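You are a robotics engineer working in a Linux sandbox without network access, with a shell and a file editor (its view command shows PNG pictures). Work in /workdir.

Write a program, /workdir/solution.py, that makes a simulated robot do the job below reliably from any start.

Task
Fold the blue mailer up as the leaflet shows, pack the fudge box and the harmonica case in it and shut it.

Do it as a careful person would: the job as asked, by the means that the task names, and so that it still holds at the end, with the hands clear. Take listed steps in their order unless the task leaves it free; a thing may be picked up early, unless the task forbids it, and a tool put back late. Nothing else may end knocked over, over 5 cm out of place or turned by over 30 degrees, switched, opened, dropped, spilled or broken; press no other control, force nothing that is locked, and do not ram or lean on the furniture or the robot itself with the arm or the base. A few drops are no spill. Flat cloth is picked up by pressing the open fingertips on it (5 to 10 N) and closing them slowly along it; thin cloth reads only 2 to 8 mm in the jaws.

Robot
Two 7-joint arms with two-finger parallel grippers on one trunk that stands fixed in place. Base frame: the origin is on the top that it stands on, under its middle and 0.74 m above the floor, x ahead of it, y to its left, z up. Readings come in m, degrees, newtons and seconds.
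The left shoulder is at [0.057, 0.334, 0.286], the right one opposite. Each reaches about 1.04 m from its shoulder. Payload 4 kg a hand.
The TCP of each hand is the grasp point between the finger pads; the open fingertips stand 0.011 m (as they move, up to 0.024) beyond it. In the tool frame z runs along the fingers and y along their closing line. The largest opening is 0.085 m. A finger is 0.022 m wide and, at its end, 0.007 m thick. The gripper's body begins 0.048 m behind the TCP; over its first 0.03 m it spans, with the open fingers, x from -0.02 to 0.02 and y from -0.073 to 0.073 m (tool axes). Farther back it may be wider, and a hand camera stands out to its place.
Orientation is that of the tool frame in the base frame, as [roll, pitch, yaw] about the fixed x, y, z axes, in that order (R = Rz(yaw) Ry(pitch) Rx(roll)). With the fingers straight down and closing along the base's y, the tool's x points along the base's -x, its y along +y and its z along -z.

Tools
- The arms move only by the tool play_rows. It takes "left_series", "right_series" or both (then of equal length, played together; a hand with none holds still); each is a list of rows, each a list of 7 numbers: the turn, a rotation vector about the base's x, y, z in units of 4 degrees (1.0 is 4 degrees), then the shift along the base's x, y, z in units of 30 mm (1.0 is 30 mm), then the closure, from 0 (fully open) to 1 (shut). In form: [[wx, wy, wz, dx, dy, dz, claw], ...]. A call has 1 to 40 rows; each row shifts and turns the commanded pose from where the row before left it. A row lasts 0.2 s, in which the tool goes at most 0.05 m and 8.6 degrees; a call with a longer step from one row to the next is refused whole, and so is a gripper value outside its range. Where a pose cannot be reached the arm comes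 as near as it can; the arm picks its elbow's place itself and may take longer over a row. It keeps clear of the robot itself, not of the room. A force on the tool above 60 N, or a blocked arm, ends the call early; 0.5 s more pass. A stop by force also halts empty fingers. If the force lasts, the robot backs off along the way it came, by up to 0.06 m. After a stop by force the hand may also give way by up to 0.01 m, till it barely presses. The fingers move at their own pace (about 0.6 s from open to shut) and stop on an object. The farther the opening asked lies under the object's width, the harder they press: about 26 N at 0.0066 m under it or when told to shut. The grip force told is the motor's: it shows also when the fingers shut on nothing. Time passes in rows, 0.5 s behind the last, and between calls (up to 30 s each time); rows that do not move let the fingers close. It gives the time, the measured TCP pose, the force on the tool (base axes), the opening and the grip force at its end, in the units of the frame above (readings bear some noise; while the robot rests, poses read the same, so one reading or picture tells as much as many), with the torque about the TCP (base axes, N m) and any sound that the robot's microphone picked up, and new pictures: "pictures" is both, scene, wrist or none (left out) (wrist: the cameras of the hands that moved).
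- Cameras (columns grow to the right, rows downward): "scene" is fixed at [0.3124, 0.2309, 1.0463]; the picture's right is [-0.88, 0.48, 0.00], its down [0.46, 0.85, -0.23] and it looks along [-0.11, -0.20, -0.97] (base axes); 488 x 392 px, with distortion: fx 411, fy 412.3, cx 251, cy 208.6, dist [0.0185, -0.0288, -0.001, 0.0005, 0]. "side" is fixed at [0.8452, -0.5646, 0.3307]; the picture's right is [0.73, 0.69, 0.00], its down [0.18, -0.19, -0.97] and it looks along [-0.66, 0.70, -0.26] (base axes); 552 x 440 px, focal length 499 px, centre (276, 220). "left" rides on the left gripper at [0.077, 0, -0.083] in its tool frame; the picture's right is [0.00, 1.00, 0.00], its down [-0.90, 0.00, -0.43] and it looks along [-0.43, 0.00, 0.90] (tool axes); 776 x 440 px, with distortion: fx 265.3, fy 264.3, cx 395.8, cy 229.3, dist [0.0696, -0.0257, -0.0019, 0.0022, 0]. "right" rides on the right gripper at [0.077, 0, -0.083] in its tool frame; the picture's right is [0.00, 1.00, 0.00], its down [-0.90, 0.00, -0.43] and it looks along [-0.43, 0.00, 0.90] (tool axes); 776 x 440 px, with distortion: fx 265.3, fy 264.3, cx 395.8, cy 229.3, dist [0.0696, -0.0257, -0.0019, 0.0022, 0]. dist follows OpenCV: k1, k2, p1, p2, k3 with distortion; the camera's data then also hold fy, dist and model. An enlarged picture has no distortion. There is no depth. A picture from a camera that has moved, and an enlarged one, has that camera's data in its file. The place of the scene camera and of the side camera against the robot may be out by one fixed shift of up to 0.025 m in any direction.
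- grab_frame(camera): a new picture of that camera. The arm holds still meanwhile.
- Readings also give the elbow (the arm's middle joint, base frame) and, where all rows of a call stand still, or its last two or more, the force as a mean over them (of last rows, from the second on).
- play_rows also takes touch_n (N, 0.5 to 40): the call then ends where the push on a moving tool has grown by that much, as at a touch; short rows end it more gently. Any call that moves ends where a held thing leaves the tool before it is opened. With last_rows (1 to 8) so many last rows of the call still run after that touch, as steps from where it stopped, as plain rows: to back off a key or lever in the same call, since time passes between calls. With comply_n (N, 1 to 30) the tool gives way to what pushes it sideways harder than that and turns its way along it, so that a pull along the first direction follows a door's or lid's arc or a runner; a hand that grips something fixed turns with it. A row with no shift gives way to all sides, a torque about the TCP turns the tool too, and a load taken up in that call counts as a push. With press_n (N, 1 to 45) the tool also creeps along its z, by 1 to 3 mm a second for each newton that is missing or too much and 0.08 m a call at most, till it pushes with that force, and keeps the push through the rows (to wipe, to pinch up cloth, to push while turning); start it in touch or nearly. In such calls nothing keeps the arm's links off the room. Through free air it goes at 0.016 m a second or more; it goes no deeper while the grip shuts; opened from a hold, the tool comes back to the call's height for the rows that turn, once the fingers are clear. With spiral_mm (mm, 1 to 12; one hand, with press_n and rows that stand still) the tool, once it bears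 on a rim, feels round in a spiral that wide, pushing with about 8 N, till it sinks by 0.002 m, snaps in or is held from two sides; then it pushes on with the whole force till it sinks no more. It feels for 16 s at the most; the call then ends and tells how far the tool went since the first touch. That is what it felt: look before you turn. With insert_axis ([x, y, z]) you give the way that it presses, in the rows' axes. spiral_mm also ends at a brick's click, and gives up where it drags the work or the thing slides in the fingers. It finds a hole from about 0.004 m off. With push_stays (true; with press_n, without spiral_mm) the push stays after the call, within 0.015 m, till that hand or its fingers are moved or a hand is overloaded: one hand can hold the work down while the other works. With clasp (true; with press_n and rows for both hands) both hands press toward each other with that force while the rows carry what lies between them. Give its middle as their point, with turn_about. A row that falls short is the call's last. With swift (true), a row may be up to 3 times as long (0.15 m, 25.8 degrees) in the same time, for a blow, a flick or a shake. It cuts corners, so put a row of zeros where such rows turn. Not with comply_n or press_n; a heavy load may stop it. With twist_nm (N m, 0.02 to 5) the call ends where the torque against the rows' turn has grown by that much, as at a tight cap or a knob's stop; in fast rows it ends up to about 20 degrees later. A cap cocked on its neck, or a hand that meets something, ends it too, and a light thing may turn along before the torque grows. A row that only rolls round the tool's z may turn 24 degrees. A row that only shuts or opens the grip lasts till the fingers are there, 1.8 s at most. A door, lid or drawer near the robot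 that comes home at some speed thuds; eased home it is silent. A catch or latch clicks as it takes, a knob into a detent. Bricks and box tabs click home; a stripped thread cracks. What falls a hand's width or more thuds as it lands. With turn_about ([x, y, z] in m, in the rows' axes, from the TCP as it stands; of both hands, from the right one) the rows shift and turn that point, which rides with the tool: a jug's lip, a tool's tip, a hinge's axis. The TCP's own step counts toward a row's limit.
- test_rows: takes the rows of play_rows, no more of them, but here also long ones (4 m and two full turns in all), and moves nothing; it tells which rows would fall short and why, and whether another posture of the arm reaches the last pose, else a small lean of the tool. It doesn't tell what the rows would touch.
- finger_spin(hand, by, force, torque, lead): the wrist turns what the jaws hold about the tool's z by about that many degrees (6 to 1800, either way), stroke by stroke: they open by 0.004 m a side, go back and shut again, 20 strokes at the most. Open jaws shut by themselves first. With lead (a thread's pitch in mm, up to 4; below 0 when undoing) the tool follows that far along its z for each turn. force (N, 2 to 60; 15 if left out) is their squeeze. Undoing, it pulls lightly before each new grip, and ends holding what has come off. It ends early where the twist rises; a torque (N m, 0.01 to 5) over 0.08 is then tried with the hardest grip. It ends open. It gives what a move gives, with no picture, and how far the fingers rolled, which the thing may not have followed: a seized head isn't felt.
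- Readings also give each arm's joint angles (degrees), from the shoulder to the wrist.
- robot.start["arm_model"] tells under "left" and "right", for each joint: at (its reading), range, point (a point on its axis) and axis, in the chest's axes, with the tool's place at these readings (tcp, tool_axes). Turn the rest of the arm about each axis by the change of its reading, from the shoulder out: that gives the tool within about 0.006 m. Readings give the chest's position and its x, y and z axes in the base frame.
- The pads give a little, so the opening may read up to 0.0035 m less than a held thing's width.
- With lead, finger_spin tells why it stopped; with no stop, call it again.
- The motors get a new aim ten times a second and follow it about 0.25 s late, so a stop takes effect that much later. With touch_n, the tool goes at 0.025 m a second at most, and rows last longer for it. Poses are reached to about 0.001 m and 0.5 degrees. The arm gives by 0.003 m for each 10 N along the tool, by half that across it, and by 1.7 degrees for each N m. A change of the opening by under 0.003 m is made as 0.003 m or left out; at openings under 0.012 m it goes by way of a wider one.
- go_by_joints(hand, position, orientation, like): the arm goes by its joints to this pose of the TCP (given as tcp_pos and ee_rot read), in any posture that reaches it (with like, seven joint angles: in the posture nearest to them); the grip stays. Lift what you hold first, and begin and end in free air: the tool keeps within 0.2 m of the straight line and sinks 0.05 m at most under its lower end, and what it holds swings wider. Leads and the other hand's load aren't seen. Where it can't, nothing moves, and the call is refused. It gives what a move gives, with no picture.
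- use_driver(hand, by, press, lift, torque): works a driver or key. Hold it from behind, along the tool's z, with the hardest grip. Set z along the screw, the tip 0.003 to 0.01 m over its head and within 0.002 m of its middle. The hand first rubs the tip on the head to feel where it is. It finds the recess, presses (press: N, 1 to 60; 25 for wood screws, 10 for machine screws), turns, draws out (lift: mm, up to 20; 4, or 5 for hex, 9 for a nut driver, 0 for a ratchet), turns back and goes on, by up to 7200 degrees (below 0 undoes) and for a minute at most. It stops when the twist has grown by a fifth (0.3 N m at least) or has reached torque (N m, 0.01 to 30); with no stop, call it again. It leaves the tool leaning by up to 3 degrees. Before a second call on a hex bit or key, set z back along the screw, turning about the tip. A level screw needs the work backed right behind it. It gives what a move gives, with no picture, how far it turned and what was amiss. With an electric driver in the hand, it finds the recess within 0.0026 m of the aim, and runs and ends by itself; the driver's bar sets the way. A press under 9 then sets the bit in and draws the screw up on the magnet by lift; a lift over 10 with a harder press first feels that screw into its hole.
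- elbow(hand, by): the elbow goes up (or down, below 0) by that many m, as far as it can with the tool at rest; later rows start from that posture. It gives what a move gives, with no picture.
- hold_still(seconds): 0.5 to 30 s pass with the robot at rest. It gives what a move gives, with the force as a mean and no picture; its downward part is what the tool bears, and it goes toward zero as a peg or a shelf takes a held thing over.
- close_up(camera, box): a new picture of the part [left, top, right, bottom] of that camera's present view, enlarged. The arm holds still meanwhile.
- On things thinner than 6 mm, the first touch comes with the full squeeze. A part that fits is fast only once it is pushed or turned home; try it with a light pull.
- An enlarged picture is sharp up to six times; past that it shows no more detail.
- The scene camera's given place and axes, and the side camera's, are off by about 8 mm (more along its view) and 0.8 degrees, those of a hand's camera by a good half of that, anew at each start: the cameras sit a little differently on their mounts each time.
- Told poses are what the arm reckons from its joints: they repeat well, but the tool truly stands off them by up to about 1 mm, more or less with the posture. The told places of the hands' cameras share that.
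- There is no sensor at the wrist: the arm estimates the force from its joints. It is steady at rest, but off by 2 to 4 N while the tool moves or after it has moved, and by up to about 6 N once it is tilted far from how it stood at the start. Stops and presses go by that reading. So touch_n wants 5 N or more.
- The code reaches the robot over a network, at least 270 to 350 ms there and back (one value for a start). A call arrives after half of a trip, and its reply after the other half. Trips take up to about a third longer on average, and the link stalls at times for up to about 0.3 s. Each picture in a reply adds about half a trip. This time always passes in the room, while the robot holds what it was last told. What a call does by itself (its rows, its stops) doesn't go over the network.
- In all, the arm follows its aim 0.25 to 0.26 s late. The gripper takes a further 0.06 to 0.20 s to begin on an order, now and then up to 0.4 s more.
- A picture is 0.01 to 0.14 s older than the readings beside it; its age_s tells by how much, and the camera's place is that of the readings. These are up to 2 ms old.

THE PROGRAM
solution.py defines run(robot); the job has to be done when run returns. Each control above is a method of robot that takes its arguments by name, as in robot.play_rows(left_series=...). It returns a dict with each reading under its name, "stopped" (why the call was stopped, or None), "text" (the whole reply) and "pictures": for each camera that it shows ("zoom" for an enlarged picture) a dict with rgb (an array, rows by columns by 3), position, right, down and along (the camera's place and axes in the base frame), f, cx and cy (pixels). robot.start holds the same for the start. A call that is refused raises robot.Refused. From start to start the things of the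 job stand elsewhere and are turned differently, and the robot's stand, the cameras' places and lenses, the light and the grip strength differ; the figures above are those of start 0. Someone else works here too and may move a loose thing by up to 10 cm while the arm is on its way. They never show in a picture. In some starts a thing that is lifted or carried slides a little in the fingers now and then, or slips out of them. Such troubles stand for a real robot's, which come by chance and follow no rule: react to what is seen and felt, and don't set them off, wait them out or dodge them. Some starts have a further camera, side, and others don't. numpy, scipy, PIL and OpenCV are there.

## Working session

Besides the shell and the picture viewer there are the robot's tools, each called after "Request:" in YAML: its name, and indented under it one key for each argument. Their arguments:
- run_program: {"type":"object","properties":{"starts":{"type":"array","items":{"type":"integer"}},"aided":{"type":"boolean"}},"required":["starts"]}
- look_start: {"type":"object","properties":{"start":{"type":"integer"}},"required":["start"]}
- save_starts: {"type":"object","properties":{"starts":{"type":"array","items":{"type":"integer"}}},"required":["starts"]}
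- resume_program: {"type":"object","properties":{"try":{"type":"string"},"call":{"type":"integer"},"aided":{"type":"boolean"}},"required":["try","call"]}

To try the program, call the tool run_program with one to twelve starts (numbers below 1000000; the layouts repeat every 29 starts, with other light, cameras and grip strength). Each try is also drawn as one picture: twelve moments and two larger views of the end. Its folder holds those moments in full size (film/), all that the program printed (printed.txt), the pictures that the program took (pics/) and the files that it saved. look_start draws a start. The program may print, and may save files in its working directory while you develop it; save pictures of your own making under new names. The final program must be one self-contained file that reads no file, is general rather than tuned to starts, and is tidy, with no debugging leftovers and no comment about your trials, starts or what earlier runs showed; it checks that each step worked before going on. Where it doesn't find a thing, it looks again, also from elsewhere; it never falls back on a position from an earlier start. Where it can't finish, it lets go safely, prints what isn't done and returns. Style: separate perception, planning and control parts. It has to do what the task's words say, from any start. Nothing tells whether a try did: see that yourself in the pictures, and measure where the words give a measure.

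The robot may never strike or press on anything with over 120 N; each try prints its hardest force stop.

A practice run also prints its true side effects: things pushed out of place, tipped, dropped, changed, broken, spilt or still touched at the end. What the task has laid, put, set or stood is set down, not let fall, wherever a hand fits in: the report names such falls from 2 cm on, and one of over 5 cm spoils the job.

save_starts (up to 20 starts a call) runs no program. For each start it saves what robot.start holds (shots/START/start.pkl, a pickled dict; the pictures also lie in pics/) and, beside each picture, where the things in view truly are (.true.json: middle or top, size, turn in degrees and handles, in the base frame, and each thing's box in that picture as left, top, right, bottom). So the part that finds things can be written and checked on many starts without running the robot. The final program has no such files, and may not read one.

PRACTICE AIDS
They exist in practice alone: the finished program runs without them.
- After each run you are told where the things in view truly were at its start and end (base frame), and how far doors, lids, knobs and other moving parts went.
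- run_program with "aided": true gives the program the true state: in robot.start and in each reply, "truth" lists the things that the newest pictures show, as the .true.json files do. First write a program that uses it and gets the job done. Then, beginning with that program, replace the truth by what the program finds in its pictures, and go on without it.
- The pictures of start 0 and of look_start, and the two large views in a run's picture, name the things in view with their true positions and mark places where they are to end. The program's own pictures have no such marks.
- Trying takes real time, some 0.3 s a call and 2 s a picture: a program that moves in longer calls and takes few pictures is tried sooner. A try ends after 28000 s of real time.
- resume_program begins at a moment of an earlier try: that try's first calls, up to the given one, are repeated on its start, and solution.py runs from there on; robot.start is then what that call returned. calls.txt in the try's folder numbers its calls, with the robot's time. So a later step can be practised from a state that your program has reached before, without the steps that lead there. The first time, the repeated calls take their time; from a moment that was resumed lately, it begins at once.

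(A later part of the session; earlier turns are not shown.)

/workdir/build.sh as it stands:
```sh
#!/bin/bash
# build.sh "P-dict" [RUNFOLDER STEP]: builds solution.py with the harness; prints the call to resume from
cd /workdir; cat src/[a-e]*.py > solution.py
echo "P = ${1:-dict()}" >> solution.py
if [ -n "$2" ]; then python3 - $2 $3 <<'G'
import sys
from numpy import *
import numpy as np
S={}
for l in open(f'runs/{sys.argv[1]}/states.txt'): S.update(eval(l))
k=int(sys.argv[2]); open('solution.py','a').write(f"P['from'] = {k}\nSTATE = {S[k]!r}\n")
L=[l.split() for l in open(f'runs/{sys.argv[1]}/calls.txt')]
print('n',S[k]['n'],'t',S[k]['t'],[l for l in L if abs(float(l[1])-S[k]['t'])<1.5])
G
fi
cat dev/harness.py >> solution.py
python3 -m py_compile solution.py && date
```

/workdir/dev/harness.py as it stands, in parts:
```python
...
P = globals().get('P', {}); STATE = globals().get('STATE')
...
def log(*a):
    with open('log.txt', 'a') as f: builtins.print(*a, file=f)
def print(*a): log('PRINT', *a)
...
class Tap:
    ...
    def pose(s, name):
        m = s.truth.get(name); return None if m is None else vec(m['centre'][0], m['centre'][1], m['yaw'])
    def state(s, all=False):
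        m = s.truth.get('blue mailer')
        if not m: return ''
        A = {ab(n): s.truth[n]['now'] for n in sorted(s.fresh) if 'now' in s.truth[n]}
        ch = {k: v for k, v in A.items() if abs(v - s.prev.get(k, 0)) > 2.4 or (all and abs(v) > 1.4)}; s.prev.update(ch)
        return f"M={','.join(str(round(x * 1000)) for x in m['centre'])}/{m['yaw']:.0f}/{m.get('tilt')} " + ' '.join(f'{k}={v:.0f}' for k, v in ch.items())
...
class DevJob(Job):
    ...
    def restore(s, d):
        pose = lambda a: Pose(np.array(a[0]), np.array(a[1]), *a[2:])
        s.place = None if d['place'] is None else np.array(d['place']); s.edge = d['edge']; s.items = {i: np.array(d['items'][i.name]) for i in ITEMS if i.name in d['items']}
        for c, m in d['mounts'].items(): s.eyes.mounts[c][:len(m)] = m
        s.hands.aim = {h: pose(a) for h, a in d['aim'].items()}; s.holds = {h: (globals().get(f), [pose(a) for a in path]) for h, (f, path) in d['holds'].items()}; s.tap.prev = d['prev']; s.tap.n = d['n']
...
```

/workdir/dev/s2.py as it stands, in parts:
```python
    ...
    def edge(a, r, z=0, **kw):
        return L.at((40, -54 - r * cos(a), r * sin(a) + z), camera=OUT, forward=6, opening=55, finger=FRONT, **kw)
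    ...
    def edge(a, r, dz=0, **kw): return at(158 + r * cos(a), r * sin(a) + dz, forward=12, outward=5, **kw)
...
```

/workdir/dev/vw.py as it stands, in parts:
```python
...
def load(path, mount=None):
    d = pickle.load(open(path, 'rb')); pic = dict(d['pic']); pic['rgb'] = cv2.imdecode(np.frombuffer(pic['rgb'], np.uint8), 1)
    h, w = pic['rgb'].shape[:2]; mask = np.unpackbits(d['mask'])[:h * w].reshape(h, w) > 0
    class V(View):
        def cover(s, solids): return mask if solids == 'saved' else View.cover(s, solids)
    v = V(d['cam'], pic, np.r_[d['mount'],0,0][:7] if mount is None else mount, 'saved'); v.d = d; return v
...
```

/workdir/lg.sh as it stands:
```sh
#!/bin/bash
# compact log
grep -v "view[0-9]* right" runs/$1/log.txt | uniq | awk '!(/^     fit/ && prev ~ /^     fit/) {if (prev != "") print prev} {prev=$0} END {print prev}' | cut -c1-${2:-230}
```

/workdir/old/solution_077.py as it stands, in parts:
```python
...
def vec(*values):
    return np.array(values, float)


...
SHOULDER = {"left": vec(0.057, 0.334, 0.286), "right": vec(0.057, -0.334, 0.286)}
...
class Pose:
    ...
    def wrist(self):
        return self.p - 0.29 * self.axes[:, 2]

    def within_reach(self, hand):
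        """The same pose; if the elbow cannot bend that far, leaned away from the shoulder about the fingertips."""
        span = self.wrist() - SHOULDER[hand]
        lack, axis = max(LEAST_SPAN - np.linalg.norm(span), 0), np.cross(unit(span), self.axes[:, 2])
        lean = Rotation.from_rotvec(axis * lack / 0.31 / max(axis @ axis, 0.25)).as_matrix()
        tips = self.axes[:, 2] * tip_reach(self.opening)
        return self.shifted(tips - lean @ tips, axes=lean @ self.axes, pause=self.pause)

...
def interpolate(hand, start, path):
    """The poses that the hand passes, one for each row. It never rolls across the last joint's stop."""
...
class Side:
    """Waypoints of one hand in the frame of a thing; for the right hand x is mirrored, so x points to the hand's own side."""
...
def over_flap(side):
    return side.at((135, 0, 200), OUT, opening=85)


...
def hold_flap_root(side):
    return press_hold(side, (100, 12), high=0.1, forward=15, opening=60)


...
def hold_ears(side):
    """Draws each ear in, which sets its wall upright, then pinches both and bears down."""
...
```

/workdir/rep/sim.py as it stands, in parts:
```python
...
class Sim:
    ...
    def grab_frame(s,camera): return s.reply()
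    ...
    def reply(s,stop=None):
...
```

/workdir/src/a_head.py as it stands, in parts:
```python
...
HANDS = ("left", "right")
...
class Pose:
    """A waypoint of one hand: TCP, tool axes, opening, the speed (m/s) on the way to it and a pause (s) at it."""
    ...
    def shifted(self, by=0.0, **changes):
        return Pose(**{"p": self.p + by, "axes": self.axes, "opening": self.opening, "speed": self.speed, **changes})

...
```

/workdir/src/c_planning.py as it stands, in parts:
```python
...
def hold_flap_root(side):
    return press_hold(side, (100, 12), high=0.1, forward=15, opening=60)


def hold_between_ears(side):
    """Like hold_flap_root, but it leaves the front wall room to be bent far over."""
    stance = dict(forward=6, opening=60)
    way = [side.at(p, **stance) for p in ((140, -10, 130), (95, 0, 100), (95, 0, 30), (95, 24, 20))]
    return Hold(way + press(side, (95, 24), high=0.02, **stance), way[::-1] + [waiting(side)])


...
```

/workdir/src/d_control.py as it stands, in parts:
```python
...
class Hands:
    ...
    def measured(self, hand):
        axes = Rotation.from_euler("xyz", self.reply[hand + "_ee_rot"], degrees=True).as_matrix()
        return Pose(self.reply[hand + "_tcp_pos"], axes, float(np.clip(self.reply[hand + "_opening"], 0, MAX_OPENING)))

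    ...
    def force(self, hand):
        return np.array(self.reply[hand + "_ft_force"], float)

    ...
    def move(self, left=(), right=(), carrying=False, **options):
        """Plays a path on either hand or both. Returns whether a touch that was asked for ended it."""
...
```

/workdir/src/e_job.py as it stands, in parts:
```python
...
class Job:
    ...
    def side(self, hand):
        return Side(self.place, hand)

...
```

```bash
cd /workdir && for s in 398 369 427; do echo "#### $s"; ./lg.sh 078_start$s 200 | sed -n '/^== 5/,/^== 8/p' | grep -v "fit\|view\|bare"; done; awk '{print}' runs/077_start398/calls.txt | sed -n 1,130p | awk '{printf "%s:%s:%s ", $1,$2,substr($4,1,4)}'; ls runs/077_start398/pics | head -80
```

```text
#### 398
== 5 turning in the left ears #91 t=292
  #98 t=333 L l[0,0,-1]w0.0 r[-2,-1,29]w63.3 M=206,9,2/90/0 BW=75 RBE=88 RFE=84
== 6 turning in the right ears #100 t=335
  #101 t=341 L l[-3,-1,31]w62.5 r[-2,-1,29]w63.3 M=206,9,2/90/0 
  #103 t=345 R l[-1,0,33]w62.8 r[2,1,2]w84.8 M=206,9,2/90/0 
  #110 t=386 R l[-1,0,33]w63.3 r[0,1,1]w0.0 M=206,9,2/90/0 LBE=87 LFE=83
== 7 rolling in the left side wall #112 t=388
  #114 t=406 R l[-1,0,33]w63.3 r[0,2,23]w3.2 M=206,9,1/90/0 BW=90 FW=90 LBE=89 LFE=89
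  #116 t=410 L l[0,-2,-1]w84.8 r[1,-4,29]w3.2 M=206,9,2/90/0 
  #121 t=431 L l[0,-2,0]w3.2 r[2,-5,30]w2.7 M=206,9,2/90/0 RIW=75 ROW=5 RWT=9
  #125 t=453 L l[2,0,12]w16.5 r[0,3,28]w2.7 M=206,11,1/90/0 RFE=90 RIW=116 ROW=90 RWT=58
  #126 t=455 L l[2,2,14]w9.2 r[0,3,26]w2.7 M=206,11,1/90/0 RWT=62
   #127 play_rows: heard: click, click
  #127 t=458 L l[0,0,27]w13.2 r[0,3,27]w2.7 M=206,10,1/91/0 RIW=88 RWT=92
  #128 t=460 L l[0,3,21]w9.5 r[1,3,27]w2.7 M=206,10,1/91/0 
== 8 rolling in the right side wall #128 t=460
#### 369
== 5 turning in the left ears #91 t=297
  #98 t=338 L l[0,2,1]w0.0 r[0,-1,29]w61.9 M=206,10,2/90/0 BW=75 RBE=87 RFE=86
== 6 turning in the right ears #100 t=340
  #101 t=346 L l[-2,1,32]w61.5 r[0,-1,29]w61.9 M=206,10,2/90/0 
  #103 t=351 R l[1,1,33]w61.9 r[0,0,-2]w85.3 M=206,10,2/90/0 
  #110 t=394 R l[1,1,33]w61.9 r[-1,0,-2]w0.0 M=206,10,2/90/0 LBE=88 LFE=84
== 7 rolling in the left side wall #112 t=396
  #114 t=414 R l[1,0,33]w61.9 r[0,-2,24]w3.2 M=206,10,1/90/0 BW=90 FW=90 LBE=91 LFE=91
  #116 t=418 L l[0,-1,0]w85.3 r[-2,0,28]w3.2 M=206,10,2/90/0 
  #120 t=438 L l[0,-3,0]w2.7 r[-1,-2,29]w3.2 M=207,9,2/89/0 RIW=76 ROW=4 RWT=9
  #124 t=460 L l[-3,-6,16]w15.1 r[-3,0,25]w2.7 M=207,10,1/89/0 RBE=90 RFE=90 RIW=124 ROW=90 RWT=50
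  #125 t=462 L l[0,-1,15]w9.2 r[-3,0,27]w2.7 M=207,10,1/89/0 RWT=58
   #126 play_rows: heard: click, click
  #126 t=465 L l[0,-1,29]w12.8 r[-3,0,25]w2.7 M=207,10,1/89/0 RIW=89 RWT=91
  #127 t=468 L l[2,1,23]w9.7 r[-3,0,24]w2.7 M=207,10,1/89/0 
== 8 rolling in the right side wall #127 t=468
#### 427
== 5 turning in the left ears #91 t=293
  #98 t=334 L l[-1,0,2]w0.0 r[0,-2,26]w64.0 M=204,11,2/90/0 BW=75 RBE=91 RFE=80
== 6 turning in the right ears #100 t=336
  #101 t=342 L l[-2,0,32]w63.7 r[0,-2,26]w64.0 M=204,11,2/90/0 
  #103 t=346 R l[-3,0,36]w64.4 r[0,1,-1]w85.1 M=204,11,2/90/0 
  #110 t=387 R l[-3,0,36]w64.4 r[-1,1,-1]w0.0 M=204,11,2/90/0 FW=75 LBE=88 LFE=84
== 7 rolling in the left side wall #112 t=389
  #114 t=407 R l[-3,0,35]w64.4 r[-1,0,21]w3.2 M=204,11,2/90/0 BW=90 FW=89 LBE=91 LFE=91
  #116 t=410 L l[0,-1,1]w85.1 r[0,1,27]w2.8 M=205,11,2/90/0 
  #120 t=430 L l[-1,-4,2]w3.2 r[1,0,27]w3.2 M=205,10,2/90/0 RIW=73 ROW=6 RWT=10
  #124 t=452 L l[-1,-4,15]w15.0 r[-2,5,27]w2.8 M=205,11,1/90/0 RFE=90 RIW=123 ROW=90 RWT=51
  #125 t=455 L l[1,-1,15]w9.1 r[-1,4,27]w3.2 M=205,11,1/90/0 RWT=58
   #126 play_rows: heard: click, click
  #126 t=458 L l[1,-2,28]w13.3 r[-1,4,27]w3.2 M=205,11,1/90/0 RIW=88 RWT=93
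  #127 t=460 L l[1,1,23]w9.5 r[-1,4,27]w3.2 M=205,11,1/90/0 
== 8 rolling in the right side wall #127 t=460
1:9.1:go_b 2:15.2:go_b 3:18.2:play 4:18.5:grab 5:19.0:grab 6:22.2:play 7:22.5:grab 8:23.0:grab 9:26.2:play 10:26.5:grab 11:27.0:grab 12:50.5:play 13:54.2:play 14:54.5:test 15:58.0:play 16:58.3:grab 17:60.3:play 18:62.1:play 19:63.9:play 20:64.2:test 21:64.5:test 22:69.0:play 23:70.7:play 24:70.9:test 25:75.5:play 26:77.2:play 27:77.5:grab 28:78.0:grab 29:83.8:go_b 30:85.0:go_b 31:88.0:play 32:88.3:grab 33:88.8:grab 34:92.0:play 35:92.3:grab 36:92.8:grab 37:95.9:play 38:96.2:grab 39:96.7:grab 40:118.3:play 41:121.2:play 42:121.5:test 43:125.0:play 44:125.3:grab 45:127.2:play 46:129.2:play 47:131.2:play 48:135.6:play 49:137.0:play 50:140.9:play 51:145.6:play 52:149.1:play 53:149.4:grab 54:149.9:grab 55:153.9:play 56:155.8:play 57:162.4:play 58:166.6:play 59:166.9:grab 60:167.4:grab 61:171.9:play 62:174.7:play 63:180.3:play 64:184.4:play 65:184.7:grab 66:185.2:grab 67:190.1:play 68:190.3:test 69:194.9:play 70:195.2:grab 71:197.1:play 72:199.1:play 73:201.6:play 74:205.8:play 75:207.2:play 76:210.4:play 77:214.0:play 78:218.1:play 79:218.4:grab 80:218.9:grab 81:222.5:play 82:222.8:grab 83:223.2:grab 84:227.2:play 85:227.5:grab 86:227.9:grab 87:231.1:play 88:231.4:grab 89:231.9:grab 90:236.8:play 91:244.6:play 92:244.9:grab 93:253.9:play 94:262.7:play 95:264.8:play 96:265.1:grab 97:271.9:play 98:272.9:play 99:274.5:play 100:276.7:play 101:285.5:play 102:287.5:play 103:291.7:play 104:298.1:play 105:302.6:play 106:305.6:play 107:307.6:play 108:307.9:grab 109:316.9:play 110:325.7:play 111:332.7:play 112:334.7:play 113:334.9:grab 114:337.3:play 115:341.6:play 116:350.6:play 117:357.6:play 118:360.7:play 119:361.0:grab 120:362.2:play 121:362.4:grab 122:371.5:play 123:380.3:play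 124:389.1:play 125:397.9:play 126:400.7:play 127:403.2:play 128:403.5:grab 129:408.9:play 130:410.6:play 000_left.json
000_left.png
000_right.json
000_right.png
000_scene.json
000_scene.png
000_side.json
000_side.png
006_left.json
006_left.png
007_right.json
007_right.png
010_left.json
010_left.png
011_right.json
011_right.png
013_left.json
013_left.png
014_right.json
014_right.png
021_left.json
021_left.png
035_left.json
035_left.png
036_right.json
036_right.png
041_left.json
041_left.png
042_right.json
042_right.png
045_left.json
045_left.png
046_right.json
046_right.png
048_left.json
048_left.png
049_right.json
049_right.png
056_left.json
056_left.png
067_left.json
067_left.png
068_right.json
068_right.png
075_left.json
075_left.png
076_right.json
076_right.png
083_left.json
083_left.png
084_right.json
084_right.png
089_left.json
089_left.png
100_left.json
100_left.png
101_right.json
101_right.png
103_left.json
103_left.png
104_right.json
104_right.png
106_left.json
106_left.png
107_right.json
107_right.png
110_left.json
110_left.png
111_right.json
111_right.png
115_left.json
115_left.png
120_left.json
120_left.png
135_left.json
135_left.png
141_left.json
141_left.png
148_left.json
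148_left.png
```

```bash
cd /workdir && ls runs/077_start398/pics/*.png | tail -22; cat montage.py | head -30; cat exp.sh
```

```text
runs/077_start398/pics/115_left.png
runs/077_start398/pics/120_left.png
runs/077_start398/pics/135_left.png
runs/077_start398/pics/141_left.png
runs/077_start398/pics/148_left.png
runs/077_start398/pics/150_left.png
runs/077_start398/pics/159_left.png
runs/077_start398/pics/164_right.png
runs/077_start398/pics/173_right.png
runs/077_start398/pics/184_left.png
runs/077_start398/pics/185_right.png
runs/077_start398/pics/187_left.png
runs/077_start398/pics/191_right.png
runs/077_start398/pics/202_left.png
runs/077_start398/pics/203_right.png
runs/077_start398/pics/205_left.png
runs/077_start398/pics/209_right.png
runs/077_start398/pics/215_left.png
runs/077_start398/pics/244_left.png
runs/077_start398/pics/245_right.png
runs/077_start398/pics/247_left.png
runs/077_start398/pics/251_right.png
import sys
from PIL import Image, ImageDraw
def montage(files, out, cols=4, scale=1.0, labels=None):
    ims=[Image.open(f).convert('RGB') if isinstance(f,str) else f for f in files]
    w=max(i.width for i in ims); h=max(i.height for i in ims)
    w=int(w*scale);h=int(h*scale)
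    rows=(len(ims)+cols-1)//cols
    M=Image.new('RGB',(w*cols,h*rows))
    for k,i in enumerate(ims):
        i=i.resize((int(i.width*scale),int(i.height*scale)),Image.LANCZOS)
        d=ImageDraw.Draw(i); d.text((3,3),labels[k] if labels else (files[k][-28:] if isinstance(files[k],str) else str(k)),fill=(255,255,0))
        M.paste(i,((k%cols)*w,(k//cols)*h))
    M.save(out)
if __name__=='__main__':
    montage(sys.argv[4:],sys.argv[1],int(sys.argv[2]),float(sys.argv[3]))
#!/bin/bash
# exp.sh FILE: builds solution.py with the harness and FILE's run()
cd /workdir; ./build.sh "${2:-dict()}" $3 $4; cat $1 >> solution.py; python3 -m py_compile solution.py
```

```bash
cd /workdir && P=runs/077_start398/pics; Q=$(ls runs/078_start398/pics/*_right.png | tail -3 | tr '\n' ' '); python3 montage.py v/a.png 2 0.75 $P/164_right.png $P/173_right.png $P/187_left.png $P/191_right.png $Q
```

```text
(no output)
```

View /workdir/v/a.png

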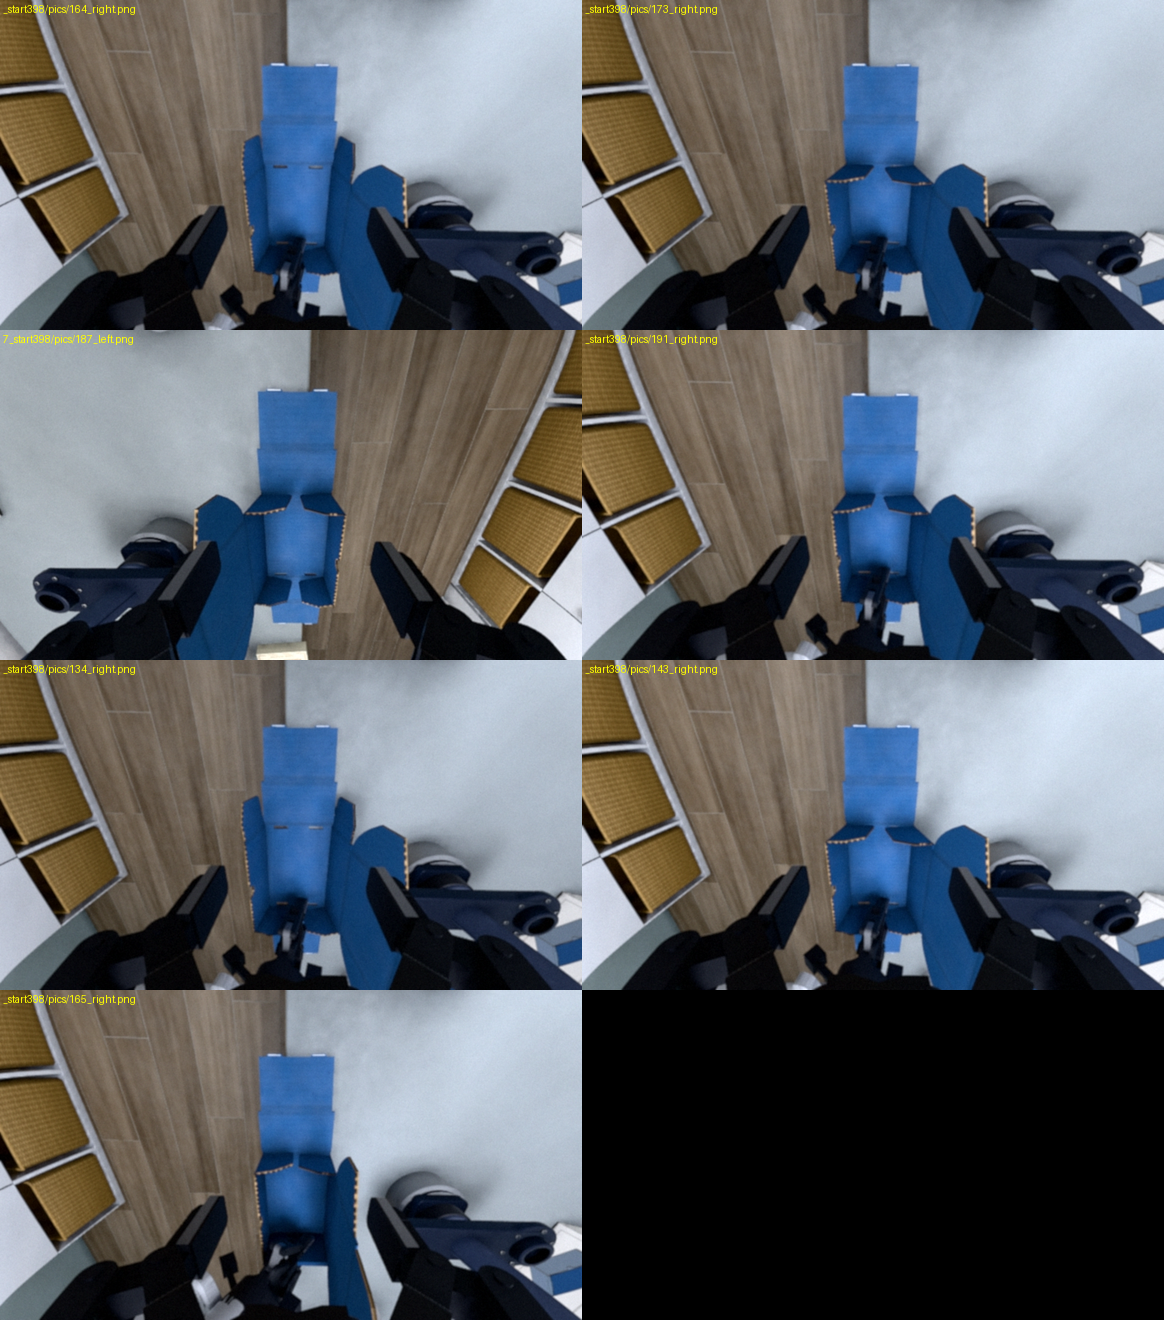

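```bash
cd /workdir && cp old/solution_077.py /tmp/sol.py && cd /tmp && python3 - <<'E'
from sol import *
import json
pl=vec(.205,.01,90); s=Side(pl,'right')
take=hold_ears(s).take
cur=over_flap(s); n=0
for i,p in enumerate(take):
    n+=len(interpolate('right',cur,[p])); cur=p
    print(i,n,np.round(p.p*1000,1),p.opening, np.round(p.within_reach('right').p*1000,1), np.linalg.norm(p.wrist()-SHOULDER['right']))
h=hold_flap_root(Side(pl,'left')).take[-1]
print(h.p,h.axes,np.linalg.norm(h.wrist()-SHOULDER['left']))
for k in ('159_left','164_right','173_right','187_left','191_right','205_left','209_right'):
    j=json.load(open(f'/workdir/runs/077_start398/pics/{k}.json')); print(k,j['position'])
E
cat /workdir/runs/077_start398/calls.txt | sed -n 175,230p | tr '\n' ';'
```

```text
0 11 [192.9 -80.  129.6] 0.05 [192.9 -80.  129.6] 0.3700773405328456
1 14 [192.9 -80.   47.6] 0.05 [192.9 -80.   47.6] 0.3538941723866331
2 21 [194.1 -75.5  50.5] 0.0 [194.1 -75.5  50.5] 0.3582047784901234
3 28 [201.1 -75.5  34.5] 0.0 [201.1 -75.5  34.5] 0.36192308237390497
4 34 [200.9 -75.5  34. ] 0.03 [200.9 -75.5  34. ] 0.3617622843564592
5 35 [225.9 -75.5  50. ] 0.03 [225.9 -75.5  50. ] 0.38068171866275363
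6 41 [226.1 -75.5  50.5] 0.0 [226.1 -75.5  50.5] 0.3808679875410995
7 48 [218.1 -75.5  34.5] 0.0 [218.1 -75.5  34.5] 0.3739914810179729
8 54 [217.9 -75.5  34. ] 0.03 [217.9 -75.5  34. ] 0.37382690385626294
9 58 [207.9 -75.5  34. ] 0.03 [207.9 -75.5  34. ] 0.36668269518797164
10 64 [208.1 -75.5  34.5] 0.0 [208.1 -75.5  34.5] 0.3668451003984878
11 66 [208.1 -75.5  19.5] 0.0 [208.1 -75.5  19.5] 0.36644192107514223
[0.19792254 0.11       0.01228067] [[ 9.65925826e-01 -2.22044605e-16 -2.58819045e-01]
 [-2.14478618e-16 -1.00000000e+00  5.74693726e-17]
 [-2.58819045e-01  0.00000000e+00 -9.65925826e-01]] 0.31123035866466975
159_left [0.2139, 0.2227, 0.2941]
164_right [0.2097, -0.2036, 0.2938]
173_right [0.2078, -0.2038, 0.2955]
187_left [0.2108, 0.2218, 0.2918]
191_right [0.2087, -0.2035, 0.2946]
205_left [0.1937, 0.2214, 0.2906]
209_right [0.2172, -0.2025, 0.2962]
175 579.1 s play_rows;176 580.9 s play_rows;177 583.9 s play_rows;178 584.2 s grab_frame;179 591.0 s play_rows;180 599.8 s play_rows;181 602.0 s play_rows;182 611.0 s play_rows;183 619.8 s play_rows;184 622.4 s play_rows;185 624.4 s play_rows;186 627.4 s play_rows;187 630.6 s play_rows;188 633.6 s play_rows;189 636.8 s play_rows;190 639.8 s play_rows;191 643.0 s play_rows;192 650.6 s play_rows;193 653.6 s play_rows;194 661.2 s play_rows;195 664.3 s play_rows;196 671.9 s play_rows;197 673.5 s play_rows;198 673.8 s test_rows;199 678.2 s play_rows;200 679.8 s play_rows;201 680.1 s test_rows;202 684.6 s play_rows;203 685.6 s play_rows;204 685.9 s grab_frame;205 686.4 s grab_frame;206 694.8 s play_rows;207 695.1 s grab_frame;208 699.9 s play_rows;209 702.9 s play_rows;210 703.2 s grab_frame;211 713.0 s play_rows;212 720.4 s play_rows;213 722.0 s play_rows;214 722.3 s test_rows;215 726.7 s play_rows;216 728.3 s play_rows;217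 728.5 s test_rows;218 733.0 s play_rows;
```

```bash
cd /workdir && cat > dev/x_brace.py <<'E'
def run(robot):
    job = DevJob(robot); H = job.hands; tap = job.tap
    H.aim['left'] = H.aim['left'].shifted(opening=0.06)
    H.aim['right'] = H.aim['right'].shifted(opening=0.0)
    s = Side(vec(.205, .01, 90), 'right'); take = hold_ears(s).take
    d = H.aim['right'].p - take[6].p; log('d', d, tap.state(True)); log(H.force('left'), H.force('right'), H.aim['left'].p, H.reply['left_joint angles'], H.reply['left_elbow'], H.reply['right_elbow'])
    rot = H.aim['right'].axes
    path = [Pose(p.p + d, rot, p.opening, p.speed, p.pause) for p in take[6:]]; path[0].pause = 0.2
    steps = interpolate('right', H.aim['right'], path); log(len(steps))
    n = P.get('chunk', 1)
    try:
        for k in range(0, len(steps), n):
            H.move(right=steps[k:k + n]); log('     ', k + n, H.measured('left').p * 1000, H.measured('right').p * 1000, H.reply['left_elbow'], H.reply['right_elbow'], H.reply['left_joint angles'])
    except Trouble as t: log('TROUBLE', t)
    log(tap.state(True))
    robot.grab_frame(camera='scene')
E
./exp.sh dev/x_brace.py "dict(tries=1,live=1,moves=1,chunk=2)"
```

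```text
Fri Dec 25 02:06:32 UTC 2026
```

Request:
resume_program:
  try: "077_start398"
  call: 141
  aided: true

```text
start 398: the program ran to its end; ended at 474 s after 6 calls; force stops 1, the hardest at 60 N; side effects: gift box is still touched; gift box right side is still touched; picture: runs/079_start398/film.png
truly, at the start (base frame, m): blue mailer middle [0.109, 0.151, 0.002], turned 88.0 degrees; fudge box middle [0.102, -0.195, 0.011], turned 158.0 degrees; blue mailer inside top [0.105, 0.151, 0.003], turned 88.0 degrees; harmonica case middle [0.004, 0.445, 0.011], turned -157.0 degrees; blue mailer left front ear middle [0.191, 0.039, 0.002], turned to -0.0 degrees (shut 90.0, open 0.0); blue mailer front wall middle [0.195, 0.148, 0.002], turned to 0.0 degrees (shut 90.0, open 0.0); blue mailer right front ear middle [0.197, 0.257, 0.002], turned to -0.0 degrees (shut 90.0, open 0.0); blue mailer left outer wall middle [0.105, 0.03, 0.002], turned to -0.0 degrees (shut 90.0, open 0.0); blue mailer left wall top middle [0.104, -0.006, 0.002], turned to 0.0 degrees (shut 90.0, open 0.0); blue mailer left inner wall middle [0.103, -0.041, 0.002], turned to 0.0 degrees (shut 90.0, open 0.0); blue mailer right outer wall middle [0.112, 0.272, 0.002], turned to -0.0 degrees (shut 90.0, open 0.0)
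truly, at the end (base frame, m): blue mailer middle [0.21, 0.007, 0.002], turned 90.0 degrees; fudge box middle [0.18, -0.319, 0.011], turned -173.0 degrees; blue mailer inside top [0.206, 0.007, 0.003], turned 90.0 degrees; harmonica case middle [0.181, 0.381, 0.011], turned -159.0 degrees; blue mailer left front ear middle [0.244, -0.081, 0.035], turned to 83.7 degrees (shut 90.0, open 0.0); blue mailer right outer wall middle [0.21, 0.128, 0.002], turned to -0.0 degrees (shut 90.0, open 0.0); blue mailer right back ear middle [0.174, 0.094, 0.036], turned to 85.1 degrees (shut 90.0, open 0.0); blue mailer right front ear middle [0.244, 0.093, 0.035], turned to 86.1 degrees (shut 90.0, open 0.0); blue mailer left back ear middle [0.174, -0.079, 0.036], turned to 88.0 degrees (shut 90.0, open 0.0); blue mailer left outer wall middle [0.209, -0.114, 0.002], turned to 0.0 degrees (shut 90.0, open 0.0); blue mailer right wall top middle [0.21, 0.164, 0.002], turned to 1.3 degrees (shut 90.0, open 0.0); blue mailer left wall top middle [0.209, -0.15, 0.002], turned to 0.5 degrees (shut 90.0, open 0.0); blue mailer right inner wall middle [0.21, 0.199, 0.002], turned to -0.0 degrees (shut 90.0, open 0.0); blue mailer front wall middle [0.268, 0.007, 0.033], turned to 82.4 degrees (shut 90.0, open 0.0); blue mailer back wall middle [0.15, 0.007, 0.034], turned to 80.7 degrees (shut 90.0, open 0.0); blue mailer left inner wall middle [0.209, -0.185, 0.002], turned to 0.6 degrees (shut 90.0, open 0.0)
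truly, parts that move: blue mailer left front ear turns from 90 (shut) to 0 (open) degrees: -0 at the start, -14.8 to 119.9 on the way, 83.7 at the end; blue mailer front wall turns from 90 (shut) to 0 (open) degrees: 0 at the start, -5.9 to 142.3 on the way, 82.4 at the end; blue mailer right front ear turns from 90 (shut) to 0 (open) degrees: -0 at the start, -14.8 to 130.3 on the way, 86.1 at the end; blue mailer left outer wall turns from 90 (shut) to 0 (open) degrees: -0 at the start, -0 to 0.5 on the way, 0 at the end; blue mailer left wall top turns from 90 (shut) to 0 (open) degrees: 0 at the start, -0.8 to 0.5 on the way, 0.5 at the end; blue mailer left inner wall turns from 90 (shut) to 0 (open) degrees: 0 at the start, 0 to 0.8 on the way, 0.6 at the end; blue mailer right outer wall turns from 90 (shut) to 0 (open) degrees: -0 at the start, -0.1 to 0.5 on the way, -0 at the end; blue mailer right wall top turns from 90 (shut) to 0 (open) degrees: 0 at the start, 0 to 1.3 on the way, 1.3 at the end
```

```bash
cd /workdir && cat runs/079_start398/log.txt | cut -c1-260; ls runs/079_start398 runs/079_start398/pics
```

```text
d [ 0.004 -0.002  0.002] M=210,7,2/90/0 BW=83 FW=73 LBE=88 LFE=90 RFE=86
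[ 0.5  1.5 34. ] [0.2 1.6 1.4] [0.206 0.108 0.022] [44.6, 35.5, 0.3, 131.9, -25.4, 25.0, -20.2] [0.2371, 0.1619, 0.629] [0.2879, -0.211, 0.6191]
27
  #1 t=468 R l[1,1,34]w63.3 r[0,2,1]w3.2 M=210,7,2/90/0 
      2 [205.9 108.   22.3] [230.2 -77.7  52.5] [0.238, 0.162, 0.6289] [0.2879, -0.211, 0.6191] [44.6, 35.5, 0.3, 131.9, -25.4, 25.0, -20.2]
  #2 t=469 R l[1,2,35]w63.5 r[3,-1,14]w2.7 M=210,7,3/90/6 FW=82
      4 [206.  107.9  23.4] [228.7 -76.9  46.8] [0.2359, 0.1629, 0.6289] [0.2871, -0.207, 0.618] [44.8, 35.2, 0.4, 131.8, -25.3, 25.2, -20.4]
  #3 t=471 R l[1,2,36]w63.5 r[2,1,15]w2.7 M=210,7,4/90/9 FW=89
      6 [206.2 107.8  23.9] [226.1 -77.1  41.5] [0.235, 0.163, 0.63] [0.2892, -0.204, 0.615] [44.9, 35.1, 0.5, 131.8, -25.3, 25.3, -20.5]
  #4 t=472 R l[1,2,34]w63.3 r[1,1,14]w3.2 M=210,7,3/90/5 
      8 [206.  107.8  23.3] [225.2 -77.2  41.2] [0.2359, 0.1628, 0.6289] [0.29, -0.2041, 0.6149] [44.8, 35.3, 0.4, 131.8, -25.3, 25.2, -20.4]
   #5 play_rows: stopped in row 2 (left hand): the force on the tool passed its limit at 60 N (the readings are from after the stop); the commanded pose is now the measured one
  #5 t=473 R l[-1,0,6]w59.5 r[2,1,1]w14.7 M=210,7,2/90/0 FW=82 LFE=84
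TROUBLE stopped in row 2 (left hand): the force on the tool passed its limit at 60 N (the readings are from after the stop)
M=210,7,2/90/0 BW=81 FW=82 LBE=88 LFE=84 RFE=86
runs/079_start398:
calls.txt
film
film.png
log.txt
pics
printed.txt
solution.py

runs/079_start398/pics:
181_scene.json
181_scene.png
```

```bash
cd /workdir && sed -i 's/return press_hold(side, (100, 12), high=0.1, forward=15, opening=60)/return press_hold(side, (100, 28), high=0.1, forward=15, opening=60)/' src/c_planning.py && grep -n "def hold_flap_root" -A2 src/c_planning.py && cat > dev/x_brace2.py <<'E'
def run(robot):
    job = DevJob(robot); job.restore(STATE); H = job.hands; tap = job.tap
    for h in HANDS:
        m = H.measured(h); log(h, m.p, H.aim[h].p)
        H.aim[h] = Pose(vec(*m.p[:2], H.aim[h].p[2]), m.axes, H.aim[h].opening)
    job.place = tap.pose('blue mailer'); job.holds['right'] = hold_between_ears, hold_between_ears(job.side('right')).leave
    move = H.move
    def fine(left=(), right=(), **kw):
        if job.tag.startswith('rolling in the left') and len(right) == 12 and P.get('chunk'):
            for p in right: move(right=[p])
            return False
        return move(left, right, **kw)
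    H.move = fine
    job.run()
    log('== end', f'#{job.tap.n} t={job.tap.t:.0f}', job.tap.state(True))
E
./exp.sh dev/x_brace2.py "dict(tries=1,live=1,moves=1,chunk=1,to=8)" 078_start398 6
```

```text
177:def hold_flap_root(side):
178-    return press_hold(side, (100, 28), high=0.1, forward=15, opening=60)
179-
n 100 t 335.0 [['99', '335.0', 's', 'play_rows'], ['100', '335.3', 's', 'grab_frame']]
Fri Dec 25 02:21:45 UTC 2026
```

Request:
resume_program:
  try: "077_start398"
  call: 128
  aided: true

```text
start 398: the program ran to its end; ended at 588 s after 49 calls; force stops 0; side effects: gift box right side is still touched; gift box right roll is still touched; gift box right inner is still touched; gift box left side is still touched; gift box left roll is still touched; gift box left inner is still touched; picture: runs/080_start398/film.png
truly, at the start (base frame, m): blue mailer middle [0.109, 0.151, 0.002], turned 88.0 degrees; fudge box middle [0.102, -0.195, 0.011], turned 158.0 degrees; blue mailer inside top [0.105, 0.151, 0.003], turned 88.0 degrees; harmonica case middle [0.004, 0.445, 0.011], turned -157.0 degrees; blue mailer left front ear middle [0.191, 0.039, 0.002], turned to -0.0 degrees (shut 90.0, open 0.0); blue mailer front wall middle [0.195, 0.148, 0.002], turned to 0.0 degrees (shut 90.0, open 0.0); blue mailer right front ear middle [0.197, 0.257, 0.002], turned to -0.0 degrees (shut 90.0, open 0.0); blue mailer left outer wall middle [0.105, 0.03, 0.002], turned to -0.0 degrees (shut 90.0, open 0.0); blue mailer left wall top middle [0.104, -0.006, 0.002], turned to 0.0 degrees (shut 90.0, open 0.0); blue mailer left inner wall middle [0.103, -0.041, 0.002], turned to 0.0 degrees (shut 90.0, open 0.0); blue mailer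 right outer wall middle [0.112, 0.272, 0.002], turned to -0.0 degrees (shut 90.0, open 0.0)
truly, at the end (base frame, m): blue mailer middle [0.207, 0.007, 0.002], turned 90.0 degrees; fudge box middle [0.18, -0.319, 0.011], turned -173.0 degrees; blue mailer inside top [0.203, 0.007, 0.003], turned 90.0 degrees; harmonica case middle [0.181, 0.381, 0.011], turned -159.0 degrees; blue mailer left inner wall middle [0.207, -0.075, 0.035], turned to 89.2 degrees (shut 90.0, open 0.0); blue mailer right outer wall middle [0.209, 0.095, 0.034], turned to 89.7 degrees (shut 90.0, open 0.0); blue mailer right inner wall middle [0.209, 0.089, 0.035], turned to 89.5 degrees (shut 90.0, open 0.0); blue mailer left outer wall middle [0.207, -0.082, 0.034], turned to 89.6 degrees (shut 90.0, open 0.0); blue mailer right back ear middle [0.179, 0.092, 0.033], turned to 89.5 degrees (shut 90.0, open 0.0); blue mailer left back ear middle [0.178, -0.078, 0.033], turned to 89.5 degrees (shut 90.0, open 0.0); blue mailer right wall top middle [0.209, 0.092, 0.067], turned to 91.0 degrees (shut 90.0, open 0.0); blue mailer left wall top middle [0.208, -0.078, 0.067], turned to 91.3 degrees (shut 90.0, open 0.0); blue mailer left front ear middle [0.238, -0.079, 0.033], turned to 89.5 degrees (shut 90.0, open 0.0); blue mailer right front ear middle [0.239, 0.092, 0.033], turned to 89.5 degrees (shut 90.0, open 0.0); blue mailer back wall middle [0.154, 0.007, 0.035], turned to 90.7 degrees (shut 90.0, open 0.0); blue mailer right lid wing middle [0.156, 0.108, 0.12], turned to -0.5 degrees (shut 90.0, open 0.0)
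truly, parts that move: blue mailer left front ear turns from 90 (shut) to 0 (open) degrees: -0 at the start, -14.8 to 122.1 on the way, 89.5 at the end; blue mailer front wall turns from 90 (shut) to 0 (open) degrees: 0 at the start, -5.9 to 142.3 on the way, 88 at the end; blue mailer right front ear turns from 90 (shut) to 0 (open) degrees: -0 at the start, -14.8 to 130.3 on the way, 89.5 at the end; blue mailer left outer wall turns from 90 (shut) to 0 (open) degrees: -0 at the start, -0 to 90.4 on the way, 89.6 at the end; blue mailer left wall top turns from 90 (shut) to 0 (open) degrees: 0 at the start, -0.8 to 91.3 on the way, 91.3 at the end; blue mailer left inner wall turns from 90 (shut) to 0 (open) degrees: 0 at the start, 0 to 138.4 on the way, 89.2 at the end; blue mailer right outer wall turns from 90 (shut) to 0 (open) degrees: -0 at the start, -0.2 to 90.4 on the way, 89.7 at the end; blue mailer right wall top turns from 90 (shut) to 0 (open) degrees: 0 at the start, 0 to 91 on the way, 91 at the end
```

```bash
cd /workdir && ./lg.sh 080_start398 170 | grep -v "view\|bare"
```

```text
left [0.213 0.145 0.212] [0.205 0.146 0.211]
right [ 0.188 -0.086  0.021] [ 0.183 -0.084  0.011]
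== 6 turning in the right ears #100 t=404
  #101 t=409 L l[-3,1,31]w62.5 r[0,-3,32]w62.8 M=210,7,2/90/0 LFE=-5 RBE=85
  #103 t=413 R l[-3,0,35]w63.3 r[1,0,1]w85.3 M=210,7,2/90/0 
     fit (209.8,8.1,89.5) share 1.00 err(-0.2,1.1,-0.5)
  #110 t=454 R l[-2,0,34]w62.8 r[0,1,1]w0.0 M=210,7,2/90/0 LBE=87 LFE=85
     fit (209.9,8.3,89.4) share 1.00 err(-0.1,1.3,-0.6)
== 7 rolling in the left side wall #112 t=456
  #113 t=460 R l[-2,0,34]w62.8 r[1,0,2]w49.5 M=210,7,2/90/0 
  #114 t=461 R l[-2,0,34]w62.8 r[2,0,1]w49.5 M=210,7,2/90/0 
  #115 t=464 R l[-2,0,34]w62.8 r[2,1,2]w2.7 M=210,7,2/90/0 LBE=90
  #116 t=466 R l[-2,0,34]w62.8 r[1,0,15]w2.7 M=210,7,2/90/0 BW=88
  #117 t=469 R l[-2,0,34]w62.8 r[2,0,0]w30.0 M=210,7,2/90/0 BW=83 LBE=87
  #118 t=470 R l[-2,0,34]w62.8 r[2,0,1]w30.0 M=210,7,2/90/0 
  #119 t=472 R l[-2,0,34]w62.8 r[2,-1,2]w2.7 M=210,7,2/90/0 LFE=90
  #120 t=474 R l[-2,0,34]w62.8 r[2,-1,11]w2.7 M=210,7,2/90/0 FW=89
  #121 t=477 R l[-2,0,34]w62.8 r[2,1,2]w30.0 M=210,7,2/90/0 FW=82 LFE=85
  #122 t=479 R l[-2,0,34]w62.8 r[0,1,1]w30.0 M=210,7,2/90/0 
  #123 t=481 R l[-2,0,34]w62.8 r[1,0,2]w2.7 M=210,7,2/90/0 LBE=90 LFE=90
  #124 t=482 R l[-2,0,33]w62.8 r[1,-1,24]w3.2 M=210,7,2/90/0 BW=91 FW=88
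  #126 t=486 L l[0,-1,-1]w85.3 r[0,-2,29]w2.7 M=210,7,2/89/0 
     fit (210.0,8.5,89.7) share 1.00 err(-0.0,1.5,0.7)
  #130 t=506 L l[0,-3,-1]w2.7 r[1,-2,29]w3.2 M=210,7,2/90/0 RIW=76 ROW=4 RWT=9
  #134 t=528 L l[4,-5,14]w15.5 r[1,0,30]w2.7 M=210,7,1/89/0 RBE=90 RFE=90 RIW=124 ROW=90 RWT=48
  #135 t=530 L l[6,0,14]w9.2 r[2,0,30]w2.7 M=210,7,1/90/0 RIW=122 RWT=57
   #136 play_rows: heard: click, click
  #136 t=533 L l[2,0,28]w12.7 r[2,0,29]w3.2 M=210,7,1/90/0 RIW=90 RWT=91
  #137 t=535 L l[3,1,20]w9.5 r[2,-1,30]w3.2 M=209,7,1/90/0 
== 8 rolling in the right side wall #137 t=535
  #138 t=539 R l[2,2,21]w9.5 r[2,0,0]w30.0 M=210,7,2/90/1 LBE=87 LFE=85
     fit (209.0,7.6,90.0) share 1.00 err(0.0,0.6,0.0)
  #142 t=559 R l[0,3,21]w9.2 r[1,2,1]w2.7 M=208,8,2/90/1 LIW=75 LOW=6 LWT=9
  #146 t=580 R l[-2,-2,20]w9.2 r[2,2,12]w16.0 M=207,6,2/90/1 LBE=90 LFE=90 LIW=118 LOW=90 LWT=56
  #147 t=582 R l[-2,-1,19]w9.2 r[2,-2,10]w9.2 M=207,7,2/90/1 LWT=59
   #148 play_rows: heard: click, click
  #148 t=586 R l[0,-1,21]w9.2 r[1,0,32]w12.7 M=207,7,2/90/1 LIW=89 LWT=91
  #149 t=588 R l[0,0,21]w9.2 r[3,-2,24]w9.5 M=207,7,2/90/1 
== end #149 t=588 M=207,7,2/90/1 BW=91 LBE=90 LFE=90 LIW=89 LOW=90 LWT=91 RBE=90 RFE=90 RIW=90 ROW=90 RWT=91
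```

```bash
cd /workdir && python3 - <<'E'
p='src/c_planning.py'; s=open(p).read()
s=s.replace('''def hold_flap_root(side):
    return press_hold''','''def hold_flap_root(side):
    """Toward the back, so that the mailer cannot tip where its front stands over the table's edge."""
    return press_hold''')
open(p,'w').write(s)
E
cat src/[a-e]*.py > solution.py && python3 -m py_compile solution.py && diff solution.py old/solution_077.py; cp solution.py old/solution_081.py; cp -r src old/src_081
```

```text
655,656c655
<     """Toward the back, so that the mailer cannot tip where its front stands over the table's edge."""
<     return press_hold(side, (100, 28), high=0.1, forward=15, opening=60)
---
>     return press_hold(side, (100, 12), high=0.1, forward=15, opening=60)
```

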